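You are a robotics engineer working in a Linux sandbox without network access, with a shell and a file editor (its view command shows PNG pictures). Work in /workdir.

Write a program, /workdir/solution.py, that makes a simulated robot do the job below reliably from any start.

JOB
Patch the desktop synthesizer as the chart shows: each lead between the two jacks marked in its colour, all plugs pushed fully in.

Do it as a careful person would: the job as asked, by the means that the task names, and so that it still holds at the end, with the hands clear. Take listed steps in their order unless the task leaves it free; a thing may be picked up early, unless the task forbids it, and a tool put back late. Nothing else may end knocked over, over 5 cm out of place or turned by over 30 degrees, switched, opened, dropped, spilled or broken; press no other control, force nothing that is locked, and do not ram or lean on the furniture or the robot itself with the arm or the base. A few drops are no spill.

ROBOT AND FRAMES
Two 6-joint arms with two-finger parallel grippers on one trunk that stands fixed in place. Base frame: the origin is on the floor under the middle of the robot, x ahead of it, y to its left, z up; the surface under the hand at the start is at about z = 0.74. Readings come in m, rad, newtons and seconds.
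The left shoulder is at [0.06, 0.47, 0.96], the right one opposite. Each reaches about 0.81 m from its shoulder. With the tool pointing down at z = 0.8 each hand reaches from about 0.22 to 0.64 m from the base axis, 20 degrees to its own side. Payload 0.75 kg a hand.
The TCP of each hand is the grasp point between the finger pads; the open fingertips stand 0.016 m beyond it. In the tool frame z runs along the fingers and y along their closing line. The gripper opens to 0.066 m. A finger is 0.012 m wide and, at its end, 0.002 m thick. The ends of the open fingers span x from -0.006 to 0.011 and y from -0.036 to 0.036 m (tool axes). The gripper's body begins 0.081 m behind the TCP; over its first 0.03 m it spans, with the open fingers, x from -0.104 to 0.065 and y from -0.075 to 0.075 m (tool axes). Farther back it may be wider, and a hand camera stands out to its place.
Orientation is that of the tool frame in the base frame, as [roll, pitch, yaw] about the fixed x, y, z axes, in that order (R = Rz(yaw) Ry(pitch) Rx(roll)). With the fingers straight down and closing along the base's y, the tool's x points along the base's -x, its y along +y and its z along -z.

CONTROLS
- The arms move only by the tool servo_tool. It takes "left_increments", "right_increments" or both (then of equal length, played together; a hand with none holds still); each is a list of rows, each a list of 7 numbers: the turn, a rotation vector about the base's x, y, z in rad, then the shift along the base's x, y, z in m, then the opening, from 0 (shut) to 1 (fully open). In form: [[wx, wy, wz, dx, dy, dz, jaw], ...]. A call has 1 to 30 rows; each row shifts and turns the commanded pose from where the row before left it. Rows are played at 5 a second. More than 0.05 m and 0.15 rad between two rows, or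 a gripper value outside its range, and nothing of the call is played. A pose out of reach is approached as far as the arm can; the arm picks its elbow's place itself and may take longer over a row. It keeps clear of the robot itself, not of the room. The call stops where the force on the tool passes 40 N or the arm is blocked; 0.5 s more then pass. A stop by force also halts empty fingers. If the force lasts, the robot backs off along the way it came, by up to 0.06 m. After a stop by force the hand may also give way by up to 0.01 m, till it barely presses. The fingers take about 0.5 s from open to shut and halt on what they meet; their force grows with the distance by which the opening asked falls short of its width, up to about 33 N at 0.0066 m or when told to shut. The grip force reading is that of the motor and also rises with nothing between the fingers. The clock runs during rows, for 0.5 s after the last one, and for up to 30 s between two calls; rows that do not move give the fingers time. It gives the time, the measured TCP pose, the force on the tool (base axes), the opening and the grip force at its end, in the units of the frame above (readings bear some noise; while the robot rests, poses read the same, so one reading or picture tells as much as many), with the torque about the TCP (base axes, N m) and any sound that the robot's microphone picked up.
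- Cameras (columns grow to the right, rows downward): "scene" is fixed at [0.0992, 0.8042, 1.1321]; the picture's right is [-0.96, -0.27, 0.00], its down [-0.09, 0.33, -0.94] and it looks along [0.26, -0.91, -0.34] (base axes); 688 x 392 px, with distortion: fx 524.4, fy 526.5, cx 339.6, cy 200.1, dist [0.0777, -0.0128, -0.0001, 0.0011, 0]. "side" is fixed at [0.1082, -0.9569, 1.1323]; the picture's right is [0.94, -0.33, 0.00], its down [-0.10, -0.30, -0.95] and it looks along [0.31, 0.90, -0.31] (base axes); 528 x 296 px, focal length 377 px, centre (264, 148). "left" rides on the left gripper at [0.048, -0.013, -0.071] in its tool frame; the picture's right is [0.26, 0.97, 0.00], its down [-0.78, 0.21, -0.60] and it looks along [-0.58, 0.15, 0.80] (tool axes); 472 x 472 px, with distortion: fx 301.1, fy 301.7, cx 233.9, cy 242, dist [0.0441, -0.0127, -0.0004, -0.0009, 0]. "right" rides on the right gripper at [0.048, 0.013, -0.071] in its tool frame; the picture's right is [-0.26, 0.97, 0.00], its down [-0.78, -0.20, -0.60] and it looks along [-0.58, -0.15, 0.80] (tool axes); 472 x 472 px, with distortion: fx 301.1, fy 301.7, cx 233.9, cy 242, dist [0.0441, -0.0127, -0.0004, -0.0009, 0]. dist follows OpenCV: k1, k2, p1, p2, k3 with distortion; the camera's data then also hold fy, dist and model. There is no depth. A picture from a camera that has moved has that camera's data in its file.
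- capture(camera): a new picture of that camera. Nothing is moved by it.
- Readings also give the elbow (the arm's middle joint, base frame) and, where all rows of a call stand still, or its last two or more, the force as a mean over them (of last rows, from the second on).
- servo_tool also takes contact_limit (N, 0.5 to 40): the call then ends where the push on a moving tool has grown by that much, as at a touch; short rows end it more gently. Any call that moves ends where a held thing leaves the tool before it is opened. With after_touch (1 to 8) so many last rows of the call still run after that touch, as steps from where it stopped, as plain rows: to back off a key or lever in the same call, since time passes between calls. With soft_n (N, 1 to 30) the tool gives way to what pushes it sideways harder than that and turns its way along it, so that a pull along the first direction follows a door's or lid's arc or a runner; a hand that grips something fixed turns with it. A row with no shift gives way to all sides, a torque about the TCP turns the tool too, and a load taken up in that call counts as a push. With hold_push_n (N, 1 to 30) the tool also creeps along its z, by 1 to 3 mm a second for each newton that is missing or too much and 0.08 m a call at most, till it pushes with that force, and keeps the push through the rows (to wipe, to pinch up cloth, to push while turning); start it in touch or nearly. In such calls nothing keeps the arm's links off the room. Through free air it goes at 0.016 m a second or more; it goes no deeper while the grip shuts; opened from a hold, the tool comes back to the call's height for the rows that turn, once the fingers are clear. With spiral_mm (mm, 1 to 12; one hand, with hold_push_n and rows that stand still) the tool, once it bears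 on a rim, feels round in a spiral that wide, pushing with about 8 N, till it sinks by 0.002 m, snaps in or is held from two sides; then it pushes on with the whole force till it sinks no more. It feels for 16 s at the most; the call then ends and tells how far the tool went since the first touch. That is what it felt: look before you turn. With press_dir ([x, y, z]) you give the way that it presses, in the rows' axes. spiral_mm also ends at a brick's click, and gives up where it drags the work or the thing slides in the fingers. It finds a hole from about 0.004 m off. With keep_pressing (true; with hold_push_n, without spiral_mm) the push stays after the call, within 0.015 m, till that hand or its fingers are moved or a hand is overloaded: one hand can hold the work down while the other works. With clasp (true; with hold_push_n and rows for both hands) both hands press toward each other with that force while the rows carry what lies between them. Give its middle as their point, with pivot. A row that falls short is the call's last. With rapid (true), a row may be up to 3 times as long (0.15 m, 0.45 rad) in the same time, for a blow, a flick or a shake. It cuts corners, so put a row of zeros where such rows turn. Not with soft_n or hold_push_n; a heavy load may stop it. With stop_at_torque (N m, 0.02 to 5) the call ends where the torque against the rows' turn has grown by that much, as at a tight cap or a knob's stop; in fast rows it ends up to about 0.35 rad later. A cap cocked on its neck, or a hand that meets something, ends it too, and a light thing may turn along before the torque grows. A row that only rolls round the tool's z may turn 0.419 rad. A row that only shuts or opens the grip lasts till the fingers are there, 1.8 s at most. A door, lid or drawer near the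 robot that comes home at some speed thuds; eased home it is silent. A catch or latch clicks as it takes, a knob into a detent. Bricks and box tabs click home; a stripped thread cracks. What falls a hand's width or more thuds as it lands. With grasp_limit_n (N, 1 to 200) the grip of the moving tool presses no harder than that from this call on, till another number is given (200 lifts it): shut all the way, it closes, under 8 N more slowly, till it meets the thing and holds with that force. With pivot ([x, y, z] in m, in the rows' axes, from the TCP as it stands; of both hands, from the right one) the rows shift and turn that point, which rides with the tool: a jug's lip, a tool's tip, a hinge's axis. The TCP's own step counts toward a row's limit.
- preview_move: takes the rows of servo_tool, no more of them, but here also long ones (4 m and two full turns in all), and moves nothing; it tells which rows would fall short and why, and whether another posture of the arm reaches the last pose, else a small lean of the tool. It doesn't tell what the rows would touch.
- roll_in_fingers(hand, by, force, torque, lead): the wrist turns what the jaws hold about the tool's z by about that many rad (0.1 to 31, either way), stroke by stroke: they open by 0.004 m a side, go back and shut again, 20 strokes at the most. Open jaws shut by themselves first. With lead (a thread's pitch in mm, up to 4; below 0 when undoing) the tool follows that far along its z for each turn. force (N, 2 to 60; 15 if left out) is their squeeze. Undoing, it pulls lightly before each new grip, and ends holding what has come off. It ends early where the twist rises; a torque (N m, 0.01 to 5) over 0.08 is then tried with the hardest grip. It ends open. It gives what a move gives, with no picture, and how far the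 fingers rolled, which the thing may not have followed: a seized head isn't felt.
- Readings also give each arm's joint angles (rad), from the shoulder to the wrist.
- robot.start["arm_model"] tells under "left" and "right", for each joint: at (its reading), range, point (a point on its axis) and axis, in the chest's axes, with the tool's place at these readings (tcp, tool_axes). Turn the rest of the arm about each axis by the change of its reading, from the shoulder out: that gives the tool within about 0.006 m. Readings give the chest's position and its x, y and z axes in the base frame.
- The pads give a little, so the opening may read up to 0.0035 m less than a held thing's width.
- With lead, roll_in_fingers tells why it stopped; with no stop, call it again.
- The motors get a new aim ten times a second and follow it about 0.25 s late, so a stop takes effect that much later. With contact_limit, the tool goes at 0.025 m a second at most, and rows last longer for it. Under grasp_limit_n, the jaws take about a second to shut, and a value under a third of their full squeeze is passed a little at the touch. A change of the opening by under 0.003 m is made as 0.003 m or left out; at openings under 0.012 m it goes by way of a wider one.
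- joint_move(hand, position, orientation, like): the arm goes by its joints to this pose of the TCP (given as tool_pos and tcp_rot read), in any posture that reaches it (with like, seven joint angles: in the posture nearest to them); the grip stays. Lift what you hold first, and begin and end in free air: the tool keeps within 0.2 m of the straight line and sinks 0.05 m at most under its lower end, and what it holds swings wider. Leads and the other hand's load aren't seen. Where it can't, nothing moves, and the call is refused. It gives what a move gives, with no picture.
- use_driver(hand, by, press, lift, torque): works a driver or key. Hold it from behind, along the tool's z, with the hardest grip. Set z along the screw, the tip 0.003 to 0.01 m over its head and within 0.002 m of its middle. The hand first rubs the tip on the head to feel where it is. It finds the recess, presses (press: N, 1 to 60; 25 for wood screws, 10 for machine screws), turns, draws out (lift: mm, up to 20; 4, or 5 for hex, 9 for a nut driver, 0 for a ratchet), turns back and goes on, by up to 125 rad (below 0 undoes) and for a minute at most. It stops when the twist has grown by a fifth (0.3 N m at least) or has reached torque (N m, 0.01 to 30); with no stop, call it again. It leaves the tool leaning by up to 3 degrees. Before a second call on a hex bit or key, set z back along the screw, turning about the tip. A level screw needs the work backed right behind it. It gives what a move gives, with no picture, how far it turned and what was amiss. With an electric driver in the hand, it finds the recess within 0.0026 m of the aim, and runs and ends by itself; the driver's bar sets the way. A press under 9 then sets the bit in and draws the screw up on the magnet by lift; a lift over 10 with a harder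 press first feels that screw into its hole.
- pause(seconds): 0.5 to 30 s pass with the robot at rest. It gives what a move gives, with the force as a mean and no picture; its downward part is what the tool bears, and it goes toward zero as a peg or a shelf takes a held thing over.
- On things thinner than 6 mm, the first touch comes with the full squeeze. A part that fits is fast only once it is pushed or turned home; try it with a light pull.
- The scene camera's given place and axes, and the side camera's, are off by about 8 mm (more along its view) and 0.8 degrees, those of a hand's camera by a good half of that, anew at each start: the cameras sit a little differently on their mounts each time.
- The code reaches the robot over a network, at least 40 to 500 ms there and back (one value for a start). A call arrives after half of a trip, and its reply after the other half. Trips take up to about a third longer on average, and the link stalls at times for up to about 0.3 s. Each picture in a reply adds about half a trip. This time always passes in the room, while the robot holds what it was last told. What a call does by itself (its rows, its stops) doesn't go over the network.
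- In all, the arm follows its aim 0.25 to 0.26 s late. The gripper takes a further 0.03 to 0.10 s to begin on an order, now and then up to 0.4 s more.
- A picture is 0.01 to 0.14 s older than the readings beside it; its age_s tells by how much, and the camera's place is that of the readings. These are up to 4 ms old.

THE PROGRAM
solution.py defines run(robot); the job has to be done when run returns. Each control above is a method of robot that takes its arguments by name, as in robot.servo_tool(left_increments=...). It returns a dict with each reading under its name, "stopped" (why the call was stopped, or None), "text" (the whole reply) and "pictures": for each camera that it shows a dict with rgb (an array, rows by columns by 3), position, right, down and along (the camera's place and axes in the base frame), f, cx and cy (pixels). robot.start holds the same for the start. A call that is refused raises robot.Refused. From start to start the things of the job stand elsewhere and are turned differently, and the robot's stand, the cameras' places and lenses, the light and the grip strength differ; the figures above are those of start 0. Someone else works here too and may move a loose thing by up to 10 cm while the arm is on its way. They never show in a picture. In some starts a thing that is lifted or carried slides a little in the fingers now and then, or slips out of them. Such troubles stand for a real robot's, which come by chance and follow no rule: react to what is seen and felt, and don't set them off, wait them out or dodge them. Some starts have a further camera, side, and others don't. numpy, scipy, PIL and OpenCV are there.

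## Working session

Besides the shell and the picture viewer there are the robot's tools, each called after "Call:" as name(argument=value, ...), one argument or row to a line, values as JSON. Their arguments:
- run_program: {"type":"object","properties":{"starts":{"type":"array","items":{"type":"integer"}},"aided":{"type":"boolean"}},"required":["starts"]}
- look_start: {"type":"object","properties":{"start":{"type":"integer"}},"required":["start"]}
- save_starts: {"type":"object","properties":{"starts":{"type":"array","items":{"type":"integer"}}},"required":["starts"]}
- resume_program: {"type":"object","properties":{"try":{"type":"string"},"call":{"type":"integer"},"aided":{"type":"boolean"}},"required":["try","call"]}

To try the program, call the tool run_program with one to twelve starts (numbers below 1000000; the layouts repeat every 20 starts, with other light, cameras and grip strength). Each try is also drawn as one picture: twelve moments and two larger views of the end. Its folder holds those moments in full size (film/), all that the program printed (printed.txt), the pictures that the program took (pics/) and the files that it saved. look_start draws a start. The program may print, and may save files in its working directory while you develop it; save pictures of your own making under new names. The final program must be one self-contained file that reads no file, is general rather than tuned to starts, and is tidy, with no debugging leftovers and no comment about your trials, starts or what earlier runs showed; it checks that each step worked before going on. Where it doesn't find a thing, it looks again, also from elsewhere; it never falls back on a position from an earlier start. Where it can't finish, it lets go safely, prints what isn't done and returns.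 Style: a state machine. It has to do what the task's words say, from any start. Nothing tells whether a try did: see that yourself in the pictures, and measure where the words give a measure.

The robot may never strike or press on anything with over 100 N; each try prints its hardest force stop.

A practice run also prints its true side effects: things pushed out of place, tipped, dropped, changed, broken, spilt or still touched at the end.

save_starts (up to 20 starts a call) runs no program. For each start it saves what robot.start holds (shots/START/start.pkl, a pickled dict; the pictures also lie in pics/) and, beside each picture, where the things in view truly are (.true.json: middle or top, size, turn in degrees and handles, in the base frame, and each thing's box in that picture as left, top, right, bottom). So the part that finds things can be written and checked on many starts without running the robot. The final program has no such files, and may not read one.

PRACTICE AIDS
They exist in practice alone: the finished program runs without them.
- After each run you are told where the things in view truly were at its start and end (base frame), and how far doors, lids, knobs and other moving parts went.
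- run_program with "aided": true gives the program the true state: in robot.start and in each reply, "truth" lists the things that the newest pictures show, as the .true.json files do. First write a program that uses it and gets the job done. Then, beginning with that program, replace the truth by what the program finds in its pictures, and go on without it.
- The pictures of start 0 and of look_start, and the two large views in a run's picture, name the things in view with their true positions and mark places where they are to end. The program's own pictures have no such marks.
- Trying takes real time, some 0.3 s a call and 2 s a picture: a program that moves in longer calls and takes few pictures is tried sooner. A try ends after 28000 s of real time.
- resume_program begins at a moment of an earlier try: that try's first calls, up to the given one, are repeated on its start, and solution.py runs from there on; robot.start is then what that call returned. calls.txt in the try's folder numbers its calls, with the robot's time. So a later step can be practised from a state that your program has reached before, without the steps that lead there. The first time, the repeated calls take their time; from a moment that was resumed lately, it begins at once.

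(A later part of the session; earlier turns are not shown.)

```bash
cd /workdir && cat src/p_job.py
```

```text
# --------------------------------------------------------------------------
# The job
# --------------------------------------------------------------------------

CLEARANCE = 0.006                       # of each finger from a lying plug: little, so that no cable is caught with it
HOVER = 0.003                           # height of the pin's tip over the jack while it is lined up
# Where to aim, ahead of the hand and to its left, when a pin that seems well aimed misses the hole.
NUDGES = [(0, 0, 0), (-0.001, 0, 0), (0.001, 0, 0), (0, 0.001, 0), (0, -0.001, 0)]
# Places round the synthesizer, in the panel's frame, where a plug is looked for.
SEARCH_PLACES = [(x, sign * y) for sign in (-1, 1)
                 for x, y in ((-0.12, 0.28), (-0.13, 0.09), (0.0, 0.27), (0.0, 0.08), (0.1, 0.28), (-0.05, 0.42), (0.1, 0.1))]
# The azimuth, lean and distance from which they are looked at, search after search.
SEARCH_VIEWS = [(0.1, -0.3, 0.23), (0.5, -0.1, 0.22), (-0.3, -0.45, 0.25)]
CLEAR = 48                              # so many points of a lying plug's outline show when it is seen well
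# From how far out along the panel, and with what azimuth, each hand looks the plugs over at the end.
INSPECTION_VIEWS = [(0.09, 0.0), (0.05, 0.65), (-0.04, 0.4)]
MOST_VISITS, MOST_FAILURES, MOST_INSPECTIONS, MOST_EMERGENCIES, MOST_HOLD_UPS = 12, 5, 4, 3, 8
TIME_ALLOWED = 7200


def mounts_of(readings):
    """Each hand camera's pose in its tool's frame, as the robot states it."""
    mounts = {}
    for side in SIDES:
        picture = Picture(readings["pictures"][side])
        rot = Rotation.from_euler("xyz", readings[f"{side}_tcp_rot"]).as_matrix()
        mounts[side] = rot.T @ (picture.pos - readings[f"{side}_tool_pos"]), rot.T @ picture.rot
    return mounts


class Job:
    """A state machine: each state is a method that does one step, checks it and gives the next state."""

    def __init__(self, robot):
        self.troubles = (Trouble, robot.Refused)
        self.readings = dict(robot.start)
        self.calibration = Calibration(mounts_of(self.readings))
        self.hands = {side: Hand(robot, side, self.calibration, self.readings) for side in SIDES}
        self.patch = {}                                     # jack -> colour, from the chart
        self.seated = {}                                    # jack -> colour, once the plug is home
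        self.proud = set()                                  # jacks whose plug would not go all the way in
        self.lying = {colour: [] for colour in COLOURS}     # the free plugs, as last seen
        self.doubted = []                                   # places where a closer look showed no plug
        self.visits = Counter()                             # to each state, since a jack was last chosen
        self.failures = Counter()                           # at each jack
        self.inspections = self.emergencies = 0
        self.jack = self.way = None                         # the task at hand
        self.plug = self.grip = self.meeting = None         # the plug to take, how, and where to pass it on
        self.held = None                                    # the plug in the fingers, in tool axes
        self.views = []                                     # what is seen of it since it last shifted
        self.pictures = ()                                  # the last ones of it, by either hand
        self.swing_seen = None                              # its swing, if that was seen from close by
        self.watches = []                                   # poses left from which to watch it go in
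        self.aim = self.push = None                         # where its tip is aimed, from the jack; its way down
        self.snapped = False                                # whether it was heard to snap in

    def run(self):
        state = self.survey
        while state is not None:
            self.visits[state.__name__] += 1
            try:
                if self.visits[state.__name__] > MOST_VISITS:
                    raise Trouble(f"the step {state.__name__} gets no further")
                state = state()
            except self.troubles as trouble:
                print(f"Trouble: {trouble}")
                state = self.recover if self.visits["recover"] < 4 else self.let_go if not self.visits["let_go"] else None
        self.report()

    @property
    def hand(self):
        return self.hands[self.grip.side]

    @property
    def other(self):
        return self.hands[OTHER[self.grip.side]]

    @property
    def colour(self):
        return self.patch[self.jack]

    @property
    def free_jacks(self):
        return [jack for jack in JACKS if jack not in self.seated]

    @property
    def filled_rings(self):
        return [self.calibration.jack(jack) for jack in self.seated]

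    def alone(self, side):
        """The hand of this side, with the other one out of its way."""
        self.hands[OTHER[side]].park()
        return self.hands[side]

    def look(self, hand):
        picture = hand.look()
        picture.jacks = track_panel(self.calibration, picture, self.free_jacks)
        return picture

    def look_from(self, hand, local, azimuth, lean, distance, row=130):
        """A picture of a place in the panel's frame; the azimuth counts toward the robot's middle."""
        hand.jaw = FULL_OPENING
        hand.travel(hand.view_of(self.calibration.from_panel(local), azimuth * INWARD[hand.side], lean, distance, row), pace=0.04)
        return self.look(hand)

    # ---- getting to know the place ----

    def survey(self):
        for side in SIDES:
            hand = self.alone(side)
            outward = -INWARD[side]
            for offset in ((0, 0), (0, 0.1), (0, -0.1), (0.08, 0), (-0.08, 0), (0.08, 0.18), (-0.08, 0.18), (0.08, -0.18), (-0.08, -0.18)):
                target = self.calibration.from_panel([offset[0], outward * (offset[1] + 0.02), 0])
                hand.travel(hand.view_of(target, -0.26 * outward, 0.1, 0.3, 150), pace=0.04)
                if len(locate_panel(self.calibration, hand.look(), JACKS)) >= 5:
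                    break
            else:
                raise Trouble("the synthesizer was not found")
            self.look_from(hand, [0, 0.05 * outward, 0], -0.3, 0.55, 0.24, 100)
            self.look_from(hand, [-0.03, 0.15 * outward, 0], 0.0, -0.45, 0.2, 150)
            picture = self.look_from(hand, [-0.115, 0.28 * outward, LYING_Z - PANEL_Z], 0.0, -0.5, 0.2, 120)
            measure_fingers(self.calibration, picture)
            for colour in COLOURS:
                self.lying[colour] = (self.plugs_in(picture, colour, 42) or self.lying[colour])[:2]
        return self.study_chart

    def study_chart(self):
        nearer = "left" if self.calibration.centre[1] > 0 else "right"
        marks = {}
        for lean, distance, row in ((0.6, 0.38, 90), (0.5, 0.36, 75), (0.75, 0.38, 155), (0.8, 0.33, 110)):
            for side in (nearer, OTHER[nearer]):
                marks.update(read_chart(self.calibration, self.look_from(self.alone(side), CHART_MIDDLE, 0.1, lean, distance, row)))
                if Counter(marks.values()) == Counter(2 * COLOURS):
                    self.patch = marks
                    return self.choose
        raise Trouble("the chart could not be read")

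    # ---- finding and taking a plug ----

    def ways_for(self, jack, side):
        return ways_in(self.hands[side], jack, held_with(Grip(side, ON_BARREL, SWING, 0.0)))

    def cost_of(self, way):
        return way.cost + sum(way.blockers[jack] for jack in self.seated if jack != self.jack)

    def choose(self):
        if self.readings["time"] > TIME_ALLOWED or sum(hand.hold_ups for hand in self.hands.values()) > MOST_HOLD_UPS:
            return self.finish
        fetching = {(colour, side): min((cost for plug in plugs for cost, _ in grip_choices(self.hands, plug, side, self.seated)),
                                        default=3 * PASSING_COST)
                    for colour, plugs in self.lying.items() for side in SIDES}
        ways = {jack: [way._replace(cost=way.cost + fetching[colour, side]) for side in SIDES for way in self.ways_for(jack, side)]
                for jack, colour in self.patch.items() if jack not in self.seated and self.failures[jack] < MOST_FAILURES}
        ways = {jack: ways[jack] for jack in ways if ways[jack]}
        if not ways:
            return self.inspect
        self.jack = next_jack(self.calibration, ways, self.patch, self.seated, self.lying)
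        self.way = min(ways[self.jack], key=self.cost_of)
        self.visits, self.doubted = Counter(), []
        return self.find

    def plugs_in(self, picture, colour, least):
        """The free plugs of a colour that a picture shows at least this clearly, the clearest first."""
        calibration, view = self.calibration, View(picture)
        near = picture.on_level([picture.centre - [0, 90]], LYING_Z)[0]
        standing = [calibration.jack(jack) + height * UP for jack in self.seated if self.seated[jack] == colour
                    for height in (-0.01, 0.0, 0.01, 0.02)]
        found = []
        for floor in (MAT_Z, PANEL_Z):
            for likeness, middle, axis in find_lying_plugs(picture, colour, near, 0.2, floor + BARREL_RADIUS):
                sight = unit(middle - picture.pos)
                if (likeness > 0.65 and floor_under(calibration, middle) == floor and on_desk(calibration, middle)
                        and all(np.linalg.norm(np.cross(point - picture.pos, sight)) > 0.008 for point in standing)):
                    clearness, plug = self.fitted([view], Plug(colour, middle, axis))
                    found.append((likeness * clearness, plug))
        return [plug for clearness, plug in sorted(found, key=lambda entry: -entry[0]) if clearness > least]

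    @staticmethod
    def fitted(views, plug):
        """How clearly these views show a lying plug's outline, and the plug's pose by that outline."""
        middles, axes = fit_lying_plug(views, plug.middle, plug.axis)
        scores = [view.match(middles, axes)[0] for view in views]
        return max(scores[0] - 10, np.mean(scores)), Plug(plug.colour, middles[0], axes[0])

    def find(self):
        known = [self.calibration.to_panel(plug.middle)[:2] for plug in self.lying[self.colour]]
        start = known[0] if known else grid_place(self.jack)[:2]
        fits = []
        for place in known + sorted(SEARCH_PLACES, key=lambda place: np.linalg.norm(start - place)):
            fits = sorted(fits + self.search(place), key=lambda fit: -fit[0])
            if fits and fits[0][0] > CLEAR:
                break
        least = CLEAR if fits and fits[0][0] > CLEAR else CLEAR - 3 * self.failures[self.jack]
        self.lying[self.colour] = [plug for clearness, plug in fits if clearness > least][:2]
        if not self.lying[self.colour]:
            raise Trouble(f"no free {self.colour} plug was found")
        return self.plan_grip

    def search(self, place):
        """Look for free plugs round a place in the panel's frame, from two sides: (clearness, plug)."""
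        calibration, failures, local = self.calibration, self.failures[self.jack], [*place, LYING_Z - PANEL_Z]
        y = calibration.from_panel(local)[1]
        hand = self.alone(self.way.side if abs(y) < 0.15 else "left" if y > 0 else "right")
        pictures = [self.look_from(hand, local, *SEARCH_VIEWS[failures % len(SEARCH_VIEWS)])]
        plugs = self.plugs_in(pictures[0], self.colour, 32 - 2 * failures)[:3]
        pose = orbit_pose(hand, plugs[0], self.seated) if plugs else None
        if pose is not None:
            hand.move(pose, pace=0.03)
            pictures.append(self.look(hand))
        views = [View(calibration.place(picture)) for picture in pictures]
        return [(clearness - 10 * sum(np.linalg.norm(plug.middle - other) < 0.02 for other in self.doubted), plug)
                for clearness, plug in (self.fitted(views, plug) for plug in plugs)]

    def plan_grip(self):
        ring, options = self.calibration.jack(self.jack), []
        for side in SIDES:
            way = min(self.ways_for(self.jack, side), key=self.cost_of, default=None)
            for plug in self.lying[self.colour] if way else []:
                options += [(self.cost_of(way) + cost + np.linalg.norm(plug.middle - ring) / 0.03, way, plug, grip)
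                            for cost, grip in grip_choices(self.hands, plug, side, self.seated)]
        if not options:
            raise Trouble(f"the {self.colour} plug can't be gripped where it lies")
        _, self.way, self.plug, self.grip = min(options, key=lambda option: option[0])
        return self.pick

    def sight_plug(self, hand, plug):
        """Look again at a lying plug from close by; None if it is no longer there."""
        picture = hand.look()
        measure_fingers(self.calibration, picture)
        seen = [middle for _, middle, _ in find_lying_plugs(picture, plug.colour, plug.middle, 0.055, plug.middle[2])]
        near = [middle for middle in seen if np.linalg.norm(middle - plug.middle) < 0.012]
        fits = [self.fitted([View(picture)], plug._replace(middle=middle)) for middle in [plug.middle] + near]
        clearness, found = max(fits, key=lambda fit: fit[0])
        return found if clearness > CLEAR - 3 - 3 * self.failures[self.jack] and found.axis @ plug.axis > 0.95 else None

    def pick(self):
        hand, calibration = self.alone(self.grip.side), self.calibration
        hand.jaw = PICK_OPENING
        hand.travel(shifted(pick_pose(calibration, self.plug, self.grip), 0.03 * UP))
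        plug = self.sight_plug(hand, self.plug)
        if plug is None:
            self.doubted.append(self.plug.middle)
            hand.setbacks.append(hand.joints)
            return self.find
        hand.jaw, pose = gripped_width(self.grip) + 2 * CLEARANCE, pick_pose(calibration, plug, self.grip)
        hand.settle(shifted(pose, 0.012 * UP), 0.004)
        off = hand.settle(pose, 0.0017)
        if np.linalg.norm(off) > 0.0045:
            raise Trouble(f"the fingers did not get round the {self.colour} plug")
        if hand.reading("ft_force")[2] > BEARING_FORCE / 2:
            hand.rise(0.001)
        self.take(self.grip)
        self.lying[self.colour] = [other for other in self.lying[self.colour] if np.linalg.norm(other.middle - self.plug.middle) > 0.011]
        hand.rise(0.025)
        return self.next_with_plug()

    def take(self, grip):
        hand = self.hands[grip.side]
        hand.set_jaw(0.0)
        if not hand.holds(gripped_width(grip)):
            raise Trouble(f"the {self.colour} plug was missed")
        self.grip, self.held, self.views, self.swing_seen = grip, held_with(grip, self.colour), [], None

    def check_hold(self):
        if not self.hand.holds(gripped_width(self.grip)):
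            raise Trouble(f"the {self.colour} plug slipped out")

    def next_with_plug(self):
        self.check_hold()
        return self.carry if is_ready(self.grip, self.way.side) else self.offer if is_passed(self.grip, self.way.side) else self.lay
< truncated lines 273-283 >
...               for back in (0.0, 0.08, 0.16)]
        laid = laying_place(hand, grip, self.colour, self.anchor(), self.seated, avoid)
        pose = shifted(pick_pose(self.calibration, laid, grip), 0.002 * UP)
        hand.travel(shifted(pose, 0.025 * UP), pace=0.025)
        hand.settle(shifted(pose, 0.008 * UP), 0.004)
        hand.settle(pose, 0.01)
        hand.set_jaw(PICK_OPENING)
        self.held = None
        self.lying[self.colour] = [laid] + self.lying[self.colour][:1]
        hand.rise(0.025)
        return self.find_panel if self.visits["recover"] else self.find

    # ---- passing it from hand to hand ----

    def offer(self):
        self.alone(self.grip.side)
        self.meeting = best_meeting(self.hand, self.other, self.held, self.grip, self.anchor())
        self.hand.travel(self.meeting.pose, pace=0.025)
        self.check_hold()
        return self.take_over

    def take_over(self):
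        giver, taker, (_, grip, roll) = self.hand, self.other, self.meeting

        def target():
            return taking_pose(self.held, giver.pose(), grip, roll)

        taker.jaw = FULL_OPENING
        taker.travel(drawn_back(target(), 3 * STAND_OFF))
        taker.jaw = PICK_OPENING
        for distance in (1.6 * STAND_OFF, STAND_OFF):
            taker.move(drawn_back(target(), distance), pace=0.012)
            self.views = []
            seen = self.measure(own=False, least=38)
            if not seen or taker.posture(target()) is None or taking_gaps(self.held, grip, roll)[1] < 0.015:
                if self.visits["take_over"] > 4:
                    raise Trouble(f"the {self.colour} plug could not be taken from the {giver.side} hand")
                taker.setbacks.append(taker.joints)
                taker.back_off(STAND_OFF)
                return self.offer
        taker.jaw, pose = RELEASE_OPENING, target()
        taker.settle(drawn_back(pose, 0.016), 0.003, -pose[1][:, 2])
        if np.linalg.norm(taker.settle(pose, 0.0017, -pose[1][:, 2])) > 0.004:
            raise Trouble(f"the {taker.side} hand did not get round the {self.colour} plug")
        self.take(grip)
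        giver.set_jaw(RELEASE_OPENING)
        giver.back_off(1.6 * STAND_OFF)
        if self.measure(own=False, least=30):
            self.swing_seen = swing_of(self.held)
        self.views = []
        giver.back_off(STAND_OFF)
        giver.park()
        return self.next_with_plug()

    # ---- putting it in ----

    def over_jack(self, offset):
        return upright_pose(self.held, self.calibration.jack(self.jack) + offset, self.way.azimuth)

    def tip(self):
        """The place of the held plug's tip, from the jack."""
        return placed(self.held.middle + PIN_TIP * self.held.axis, self.hand.pose()) - self.calibration.jack(self.jack)

    def measure(self, own=True, least=17):
        """Look at the held plug and find how it sits in the fingers; gives how clearly the other hand sees it, or 0."""
        holder, other = self.pictures = self.look(self.hand), self.look(self.other)
        frame = self.calibration.place(holder).tool_pos, holder.tool_rot
        views = [View(holder, frame)] * own + [View(other, frame, holder)]
        fit = fit_held_plug(views, self.grip, self.swing_seen)
        scores = [view.match(*fit)[0] for view in views]
        if min(scores) < least:
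            return 0.0
        if self.views:
            lasting = fit_held_plug(self.views + views, self.grip, self.swing_seen)
            if sum(view.match(*lasting)[0] for view in views) > sum(scores) - (10 if min(scores) > 23 else 18):
                fit, views = lasting, self.views[-4:] + views
        self.views, self.held = views, Plug(self.colour, fit[0][0], fit[1][0])
        return scores[-1]

    def carry(self):
        ways = ways_in(self.hand, self.jack, self.held)
        if not ways:
            return self.offer
        self.way = min(ways, key=self.cost_of)
        self.alone(self.grip.side).travel(self.over_jack(0.022 * UP), pace=0.025)
        self.check_hold()
        low = self.over_jack(np.zeros(3))
        self.watches = watch_poses(self.other, low, self.hand.aim_for(low), self.jack, self.seated)[:4]
        self.aim, self.snapped = np.zeros(3), False
        return self.watch

    def watch(self):
        while self.watches:
            self.other.jaw = FULL_OPENING
            self.other.travel(self.watches.pop(0), pace=0.035)
            self.check_hold()
            clearness = self.measure()
            if len(self.free_jacks) > 6 and not any(picture.jacks for picture in self.pictures):
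                raise Trouble("the jacks are not where they were")
            if clearness > (26 if self.swing_seen is None else 0):
                return self.line_up
        if not self.views and self.swing_seen is None:
            raise Trouble(f"the {self.colour} plug could not be seen over its jack")
        return self.line_up

    def line_up(self):
        ways = ways_in(self.hand, self.jack, self.held)
        kept = [self.cost_of(way) for way in ways if way.azimuth == self.way.azimuth]
        if not kept or kept[0] > min(map(self.cost_of, ways)) + 1.5:
            self.hand.rise(0.015)
            return self.carry
        if self.tip()[2] > 3 * HOVER:
            self.hand.settle(self.over_jack(3 * HOVER * UP), 0.01)
        pose = self.over_jack(self.aim + HOVER * UP)
        self.hand.settle(pose, 0.0012)
        self.check_hold()
        if not self.measure() and self.watches:
            return self.watch
        if self.visits["sweep"] < 4 and cable_at(self.pictures, self.calibration.jack(self.jack)) is not None:
            return self.sweep
        steady = np.linalg.norm(self.over_jack(self.aim + HOVER * UP)[0] - pose[0]) < 0.003
        return self.land if steady else self.line_up

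    def sweep(self):
        """Push a cable that lies at the jack aside with the pin, passing beside the hole."""
        hand, way = self.hand, cable_at(self.pictures, self.calibration.jack(self.jack))
        beside = 0.005 * (-1) ** self.visits["sweep"] * np.cross(UP, way)
        start, end = (self.over_jack(beside + reach * way + 0.0006 * UP) for reach in (-0.008, 0.024))
        hand.settle(shifted(start, 0.006 * UP), 0.003)
        hand.settle(start, 0.001)
        hand.move(end, pace=0.003)
        hand.rise(0.012)
        self.views = []
        return self.line_up

    def land(self):
        self.push = Push(self.hand, self.over_jack(self.aim), self.held.middle)
        self.push.land()
        self.measure()
        tip = self.tip()
        if min(-tip[2], self.push.depth) > 0.003 and np.linalg.norm(tip[:2]) < 0.004:
            return self.press
        if np.linalg.norm(tip[:2]) > 0.001:
            self.aim = np.clip(self.aim - 0.6 * tip * [1, 1, 0], -0.003, 0.003)
        else:
            self.aim = self.aim + rot_z(self.way.azimuth) @ NUDGES[self.visits["land"] % len(NUDGES)]
        self.push.relax()
        self.check_hold()
        if self.visits["land"] % 3:
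            return self.land
        self.hand.rise(0.008)
        return self.watch

    def press(self):
        self.snapped = self.push.press(HOME_DEPTH + 0.008, 30)
        home = self.snapped or (self.measure() and min(-self.tip()[2], self.push.depth) > HOME_DEPTH - 0.0018)
        return self.release if home or self.visits["press"] > 4 else self.draw_out

    def draw_out(self):
        """Draw a plug that would not go home straight out of its jack, to begin afresh."""
        self.push = Push(self.hand, self.hand.pose(), self.held.middle)
        if not self.push.pull(HOME_DEPTH + 0.002, 25):
            return self.press
        self.hand.rise(0.01)
        self.views, self.swing_seen = [], None
        return self.carry

    def release(self):
        hand, self.held = self.hand, None
        self.seated[self.jack] = self.colour
        hand.set_jaw(RELEASE_OPENING)
        hand.back_off(0.025)
        return self.check

    # ---- checking ----

    def check(self):
        """See from two sides whether the plug stands in its jack with its barrel down on the ring."""
        pictures, ring = [self.look(self.hand), self.look(self.other)], self.calibration.jack(self.jack)
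        self.other.park()
        self.plug, scores = standing_plug([View(self.calibration.place(picture)) for picture in pictures], self.colour, ring)
        seen = min(scores) > 22 or (max(scores) > 38 and not self.snapped)
        self.proud.discard(self.jack)
        if not seen and not self.snapped:
            del self.seated[self.jack]
            self.lying[self.colour].insert(0, Plug(self.colour, ring, heading(0.0)))
            raise Trouble(f"the {self.colour} plug did not stay in its jack")
        if seen and self.plug.middle[2] > PANEL_Z + BARREL_HALF + 0.0025:
            self.proud.add(self.jack)
            if self.visits["check"] < 4:
                return self.take_again
        self.hand.withdraw()
        return self.choose

    def take_again(self):
        """Grip a plug that stands in its jack without being home."""
        hand, grip = self.alone(self.way.side), Grip(self.way.side, ON_BARREL, SWING, 0.0)
        pose = upright_pose(held_with(grip), self.plug.middle - PIN_TIP * UP, self.way.azimuth)
        hand.jaw = RELEASE_OPENING
        hand.move(drawn_back(pose, 0.02), pace=0.008)
        hand.settle(pose, 0.002, -pose[1][:, 2])
        self.take(grip)
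        del self.seated[self.jack]
        return self.draw_out

    def inspect(self):
        """Look all the plugs over from low down: a cable that caught on a finger may have drawn one up or out."""
        self.inspections += 1
        pictures = [self.look_from(self.alone(side), [0, -INWARD[side] * y, 0.01], azimuth, 0.7, 0.22)
                    for side in SIDES for y, azimuth in INSPECTION_VIEWS]
        views = [aligned_view(picture, self.filled_rings) for picture in pictures]
        rings = np.vstack([find_rings(picture, self.calibration.centre, 0.08, 0.17) for picture in pictures])
        for jack, colour in list(self.seated.items()):
            ring = self.calibration.jack(jack)
            plug, scores = standing_plug(views, colour, ring)
            if plug.middle[2] > PANEL_Z + BARREL_HALF + 0.004 and sum(scores) > 60:
                self.proud.add(jack)
            elif (np.linalg.norm(rings - ring, axis=1) < 0.004).sum() >= 2:
                del self.seated[jack]
        open_jacks = [jack for jack in self.patch if (jack in self.proud or jack not in self.seated) and self.failures[jack] < MOST_FAILURES]
        if not open_jacks or self.inspections >= MOST_INSPECTIONS:
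            return self.finish
        self.jack, self.visits = min(open_jacks, key=self.failures.__getitem__), Counter()
        return self.revisit if self.jack in self.seated else self.choose

    def revisit(self):
        """Bring both hands back to a plug that seems to have come up, for a close look."""
        self.failures[self.jack] += 2
        ways = [way for side in SIDES for way in self.ways_for(self.jack, side)]
        if not ways:
            raise Trouble(f"the {self.colour} plug is out of reach")
        self.way, self.snapped = min(ways, key=self.cost_of), True
        self.grip = Grip(self.way.side, ON_BARREL, SWING, 0.0)
        low = upright_pose(held_with(self.grip), self.calibration.jack(self.jack) - 0.5 * HOME_DEPTH * UP, self.way.azimuth)
        hand = self.alone(self.way.side)
        hand.jaw, self.other.jaw = RELEASE_OPENING, FULL_OPENING
        hand.travel(drawn_back(low, 0.025), pace=0.025)
        for pose in watch_poses(self.other, low, hand.aim_for(low), self.jack, self.seated)[:1]:
            self.other.travel(pose, pace=0.035)
        return self.check

    # ---- ending ----

    def recover(self):
        """Get clear of whatever went wrong, and put down what is held."""
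        if not self.patch:
            return self.survey
        if self.visits["recover"] == 1:
            self.failures[self.jack] += 1
        at_jack = self.held is not None and np.linalg.norm(self.tip() + 0.006 * UP) < 0.011
        if self.held is not None and not self.hand.holds(gripped_width(self.grip)):
            if at_jack:
                return self.release
            self.lying[self.colour].insert(0, Plug(self.colour, self.hand.pose()[0], heading(0.0)))
            self.held = None
        for hand in self.hands.values():
            if not hand.parked:
                hand.setbacks.append(hand.joints)
                if self.held is None or hand is not self.hand:
                    with suppress(*self.troubles):
                        hand.set_jaw(max(hand.jaw, RELEASE_OPENING))
                        hand.back_off(0.03)
        return self.find_panel if self.held is None else self.draw_out if at_jack and self.tip()[2] < -0.001 else self.lay

    def find_panel(self):
        """See whether the synthesizer still stands where it did, and find it anew if not."""
        for side in SIDES:
            picture = self.look_from(self.alone(side), [0, -0.02 * INWARD[side], 0], 0.26, 0.45, 0.27)
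            plugs = home_scores(aligned_view(picture, self.filled_rings), self.filled_rings) > 25
            if len(picture.jacks) + plugs.sum() >= 4:
                return self.choose
        if self.visits["find_panel"] > 3:
            print("Trouble: the synthesizer is no longer where it was")
            return self.finish
        self.calibration.doubt_panel()
        locate_panel(self.calibration, picture, self.free_jacks)
        return self.find_panel

    def let_go(self):
        """Nothing else has helped: lower what is held as far as there is room, and open the fingers."""
        self.emergencies += 1
        if self.held is not None:
            with suppress(*self.troubles):
                pose = self.hand.pose()
                self.hand.move(shifted(pose, -room_below(self.calibration, pose, self.seated) * UP), pace=0.01)
        self.held = None
        for hand in self.hands.values():
            hand.set_jaw(PICK_OPENING)
            if not hand.parked:
                with suppress(*self.troubles):
                    hand.withdraw()
        return self.find_panel if self.patch and self.emergencies < MOST_EMERGENCIES else self.finish

    def finish(self):
        for hand in self.hands.values():
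            hand.park()
        return None

    def report(self):
        if not self.patch:
            print("Not done: no lead is patched, as the panel or the chart could not be made out.")
        for (column, row), colour in self.patch.items():
            if (column, row) not in self.seated:
                print(f"Not done: no {colour} plug is in the jack of column {column + 1}, row {row + 1}.")
            elif (column, row) in self.proud:
                print(f"Not done: the {colour} plug in column {column + 1}, row {row + 1} is not fully in.")


def run(robot):
    Job(robot).run()
```

```bash
cd /workdir && sed -n 270,286p src/p_job.py; cat src/c_calib.py src/d_panel.py
```

```text
    def next_with_plug(self):
        self.check_hold()
        return self.carry if is_ready(self.grip, self.way.side) else self.offer if is_passed(self.grip, self.way.side) else self.lay

    def anchor(self):
        """The place of the other end of the lead at hand."""
        ends = [self.calibration.jack(jack) for jack in self.seated if self.seated[jack] == self.colour]
        return (ends + [plug.middle for plug in self.lying[self.colour]] + [self.plug.middle])[0]

    def lay(self):
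        hand = self.alone(self.grip.side)
        grip = self.grip._replace(at=(PAD - self.held.middle) @ self.held.axis, swing=swing_of(self.held), twist=0.0)
        avoid = [self.plug.middle] + [plug.middle - back * plug.axis for plugs in self.lying.values() for plug in plugs
                                      for back in (0.0, 0.08, 0.16)]
        laid = laying_place(hand, grip, self.colour, self.anchor(), self.seated, avoid)
        pose = shifted(pick_pose(self.calibration, laid, grip), 0.002 * UP)
        hand.travel(shifted(pose, 0.025 * UP), pace=0.025)

# --------------------------------------------------------------------------
# Calibration: where the panel is, and where hands and cameras truly are
# --------------------------------------------------------------------------

class Calibration:
    """A Kalman filter over the panel's place and each arm's errors.

    An arm has joint offsets, flex under gravity, a camera that sits a little
    off its mount, and play, which is forgotten as the joints move.
    """

    PANEL = np.array([0.3, 0.3, 0.0003, 0.3])
    OFFSET = np.radians([1.0, 0.7, 0.9, 2.5, 2.0, 3.0])
    FLEX = np.radians([0.01, 0.06, 0.12, 0.3, 0.3, 0.01])
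    MOUNT = np.array([0.003] * 3 + [0.006] * 3)
    PLAY = np.radians([0.06, 0.06, 0.08, 0.15, 0.15, 0.15])

    def __init__(self, mounts):
        self.mounts = mounts
        arm_spread = np.concatenate([self.OFFSET, self.FLEX, self.MOUNT, self.PLAY])
        self.x = np.concatenate([[0.43, 0.0, PANEL_Z, 0.0], np.zeros(2 * len(arm_spread))])
        self.cov = np.diag(np.concatenate([self.PANEL, arm_spread, arm_spread]) ** 2)
        self.joints = {}

    @staticmethod
    def _first(side):
        return 4 + 24 * SIDES.index(side)

    def _reduction(self, side, q):
        """Matrix from the state to (panel, joint errors, camera's mount) in one posture."""
        first = self._first(side)
        matrix = np.zeros((16, len(self.x)))
        matrix[:4, :4] = np.eye(4)
        matrix[4:10, first:first + 6] = matrix[4:10, first + 18:first + 24] = np.eye(6)
        matrix[4:10, first + 6:first + 12] = np.diag(gravity_torques(side, q))
        matrix[10:, first + 12:first + 18] = np.eye(6)
        return matrix

    def moved(self, side, q):
        """Let the play of the joints that have moved become uncertain again."""
        change = np.abs(q - self.joints.get(side, q))
        keep = np.ones(len(self.x))
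        play = slice(self._first(side) + 18, self._first(side) + 24)
        keep[play] = np.exp(-(change + 0.2 * change.max() + 0.003) / 0.25)
        self.x = self.x * keep
        self.cov = self.cov * np.outer(keep, keep)
        self.cov[play, play] += np.diag((1 - keep[play] ** 2) * self.PLAY ** 2)
        self.joints[side] = q

    def doubt_panel(self):
        """Forget how well the panel's place is known."""
        self.cov[:4, :] = self.cov[:, :4] = 0.0
        self.cov[:4, :4] = np.diag(self.PANEL ** 2)

    @staticmethod
    def _shifted(side, q, errors, pos, rot):
        read_pos, read_rot = forward(side, q)
        true_pos, true_rot = forward(side, q + errors)
        change = true_rot @ read_rot.T
        return true_pos + change @ (pos - read_pos), change @ rot

    def true_pose(self, side, q, pos, rot):
        return self._shifted(side, q, (self._reduction(side, q) @ self.x)[4:10], pos, rot)

    def read_joints(self, side, pos, rot):
        """What the joints read when the tool truly has this pose."""
        q = inverse(side, pos, rot)
        return q - (self._reduction(side, q) @ self.x)[4:10]

    def camera_in_tool(self, side, errors=None):
        if errors is None:
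            errors = self.x[self._first(side) + 12:self._first(side) + 18]
        pos, rot = self.mounts[side]
        return pos + errors[:3], turn(errors[3:]) @ rot

    def _tool(self, picture, reduced):
        mount_pos, mount_rot = self.mounts[picture.side]
        rot = picture.read_rot @ mount_rot.T
        return self._shifted(picture.side, picture.joints, reduced[4:10], picture.read_pos - rot @ mount_pos, rot)

    def _camera(self, picture, reduced):
        pos, rot = self._tool(picture, reduced)
        mount_pos, mount_rot = self.camera_in_tool(picture.side, reduced[10:])
        return pos + rot @ mount_pos, rot @ mount_rot

    def place(self, picture):
        """Give a picture the best known poses of its camera and of its hand."""
        reduced = self._reduction(picture.side, picture.joints) @ self.x
        picture.pos, picture.rot = self._camera(picture, reduced)
        picture.tool_pos, picture.tool_rot = self._tool(picture, reduced)
        picture.mount = self.camera_in_tool(picture.side)
        return picture

    def _update(self, picture, residuals):
        matrix = self._reduction(picture.side, picture.joints)
        prior, spread = matrix @ self.x, matrix @ self.cov @ matrix.T
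        found, left = robust_fit(residuals, prior, spread)
        gain = self.cov @ matrix.T @ np.linalg.inv(spread)
        self.x = self.x + gain @ (found - prior)
        self.cov = self.cov - gain @ (spread - left) @ gain.T
        self.cov = (self.cov + self.cov.T) / 2
        self.place(picture)
        return residuals(found)

    def saw_jacks(self, picture, jacks, pixels):
        local = np.array([grid_place(jack) for jack in jacks])

        def residuals(reduced):
            places = reduced[:3] + local @ rot_z(reduced[3]).T
            return (picture.pixels(places, self._camera(picture, reduced)) - pixels).ravel() / 0.25

        return self._update(picture, residuals)

    def saw_fingers(self, picture, points, pixels, normals):
        def residuals(reduced):
            seen = picture.pixels(points, self.camera_in_tool(picture.side, reduced[10:]))
            return ((seen - pixels) * normals).sum(axis=1) / 0.8

        return self._update(picture, residuals)

    @property
    def centre(self):
        return self.x[:3].copy()

    @property
    def yaw(self):
        return self.x[3]

    def from_panel(self, local):
        return self.x[:3] + np.asarray(local, float) @ rot_z(self.yaw).T

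    def to_panel(self, points):
        return (np.asarray(points, float) - self.x[:3]) @ rot_z(self.yaw)

    def jack(self, jack):
        return self.from_panel(grid_place(jack))


# --------------------------------------------------------------------------
# Seeing the panel
# --------------------------------------------------------------------------

def ring_pattern(step):
    radius = np.linalg.norm(plane_grid(np.zeros(3), 0.009, 0.009, step), axis=2)
    ring = np.clip((RING_RADIUS - radius) / step + 0.5, 0, 1) * np.clip((radius - HOLE_RADIUS) / step + 0.5, 0, 1)
    return cv2.GaussianBlur(ring.astype(np.float32), (0, 0), 0.0005 / step)


def find_rings(picture, centre, half_x, half_y):
    """Places at the panel's height that look like a jack: a bright ring round a dark hole."""
    step = 0.001
    points = plane_grid(centre, half_x, half_y, step)
    flat, seen = picture.flattened(picture.grey, points)
    pattern = ring_pattern(step)
    border = len(pattern) // 2
    match = np.pad(cv2.matchTemplate(flat, pattern, cv2.TM_CCOEFF_NORMED), border)
    match *= cv2.erode(seen.astype(np.uint8), np.ones((11, 11), np.uint8))
    peaks = np.argwhere((match > 0.72) & (match >= cv2.dilate(match, np.ones((9, 9), np.uint8))))
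    found = []
    for i, j in peaks:
        patch = flat[i - border:i + border + 1, j - border:j + border + 1]
        bright, dark = np.median(patch[pattern > 0.8]), np.median(patch[pattern < 0.05])
        hole = flat[i - 1:i + 2, j - 1:j + 2].min()
        if bright > 1.4 * dark + 10 and hole < bright - 0.2 * (bright - dark):
            found.append(points[i, j])
    return np.reshape(found, (-1, 3))


def ring_centre(picture, guess):
    """Pixel of a ring's centre, from a circle through its outer edge; None if it isn't clear."""
    angles = np.linspace(0, 2 * np.pi, 36, endpoint=False)
    spokes = np.column_stack([np.cos(angles), np.sin(angles), np.zeros(len(angles))])
    radii = RING_RADIUS + np.linspace(-0.002, 0.002, 17)
    centre = np.array(guess, float)
    for _ in range(3):
        pixels = picture.pixels(centre + radii[None, :, None] * spokes[:, None, :])
        profiles = picture.sample(picture.grey, pixels)
        index, drop = strongest(profiles[:, :-4] - profiles[:, 4:])
        reach = np.interp(index + 2, np.arange(len(radii)), radii)
        good = picture.inside(pixels).all(axis=1) & (drop > max(5.0, 0.3 * np.percentile(drop, 75)))
        if good.sum() < 18:
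            return None
        design = np.column_stack([spokes[:, :2], np.ones(len(angles))])
        weights = good * 1.0
        for _ in range(6):
            fit = np.linalg.lstsq(np.vstack([design * weights[:, None], [0, 0, 1.5]]),
                                  np.append(reach * weights, 1.5 * RING_RADIUS), rcond=None)[0]
            miss = np.abs(design @ fit - reach)
            weights = good / (1 + (miss / 0.0003) ** 2)
        centre[:2] += fit[:2]
    if (good & (miss < 0.0004)).sum() < 20 or abs(fit[2] - RING_RADIUS) > 0.0007:
        return None
    return picture.pixels(centre)


def match_grid(picture, rings, jacks):
    """Which ring is which of these jacks, with no knowledge of the panel's place; None if in doubt."""
    if len(rings) < 5:
        return None
    grid = np.array([grid_place(jack)[:2] for jack in jacks])
    flat = rings[:, :2]
    results = {}
    for a, b in itertools.permutations(range(len(flat)), 2):
        step = flat[b] - flat[a]
        if abs(np.linalg.norm(step) - COLUMN_PITCH) > 0.006 or step[1] < 0.035:
            continue
        axes = np.array([[step[1], -step[0]], step]) / COLUMN_PITCH
        for anchor in grid:
            places = flat[a] + (grid - anchor) @ axes
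            for tolerance in (0.009, 0.006, 0.004):
                gaps = np.linalg.norm(places[:, None] - flat[None], axis=2)
                hit, ring = gaps.min(axis=1) < tolerance, gaps.argmin(axis=1)
                if hit.sum() < 4 or len(set(grid[hit, 0])) < 2:
                    break
                design = np.column_stack([grid, np.ones(len(grid))])
                places = design @ np.linalg.lstsq(design[hit], flat[ring[hit]], rcond=None)[0]
            else:
                pixels = picture.pixels(np.column_stack([places, np.full(len(places), rings[0, 2])]))
                missing = ~hit & picture.inside(pixels, 10) & ~behind_fingers(picture, pixels, 8)
                pairs = tuple((jacks[k], ring[k]) for k in np.flatnonzero(hit))
                results[tuple(np.round(places.mean(axis=0) / 0.001))] = (hit.sum() - missing.sum(), pairs)
    ranked = sorted(results.items(), key=lambda item: -item[1][0])
    if not ranked:
        return None
    place, (score, pairs) = ranked[0]
    rivals = [other for where, (other, _) in ranked if np.linalg.norm(np.subtract(where, place)) > 20]
    if score < 5 or (rivals and rivals[0] > score - 2):
        return None
    return [jack for jack, _ in pairs], rings[[ring for _, ring in pairs]]


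def measure_rings(calibration, picture, jacks, places):
    """Correct the calibration with rings seen at these places; gives the jacks that fit."""
    measured = [(jack, ring_centre(picture, place)) for jack, place in zip(jacks, places)]
    measured = [(jack, pixel) for jack, pixel in measured if pixel is not None]
    if not measured:
        return []
    jacks, pixels = [jack for jack, _ in measured], np.array([pixel for _, pixel in measured])
    misses = np.abs(calibration.saw_jacks(picture, jacks, pixels)).reshape(-1, 2).max(axis=1)
    return [jack for jack, miss in zip(jacks, misses) if miss < 5]


def locate_panel(calibration, picture, jacks):
    """Find the panel anywhere in a picture by these free jacks, and correct the calibration with it."""
    below = picture.on_level([picture.centre - [0, 60]], PANEL_Z)[0]
    matched = match_grid(picture, find_rings(picture, below, 0.25, 0.32), jacks)
    return [] if matched is None else measure_rings(calibration, picture, *matched)


def track_panel(calibration, picture, jacks):
    """Correct the calibration with those of the jacks that show near their expected places."""
    rings = find_rings(picture, calibration.centre, 0.08, 0.17)
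    if len(rings) == 0 or not jacks:
        return []
    expected = np.array([calibration.jack(jack) for jack in jacks])
    offsets = rings[None] - expected[:, None]
    near = offsets[np.linalg.norm(offsets, axis=2) < 0.017]
    if len(near) == 0:
        return []
    votes = (np.linalg.norm(near[:, None] - near[None], axis=2) < 0.006).sum(axis=1)
    shift = near[np.argmax(votes - 20 * np.linalg.norm(near, axis=1))]
    gaps = np.linalg.norm(offsets - shift, axis=2)
    hits = np.flatnonzero(gaps.min(axis=1) < 0.008)
    return measure_rings(calibration, picture, [jacks[k] for k in hits], rings[gaps.argmin(axis=1)[hits]])
```

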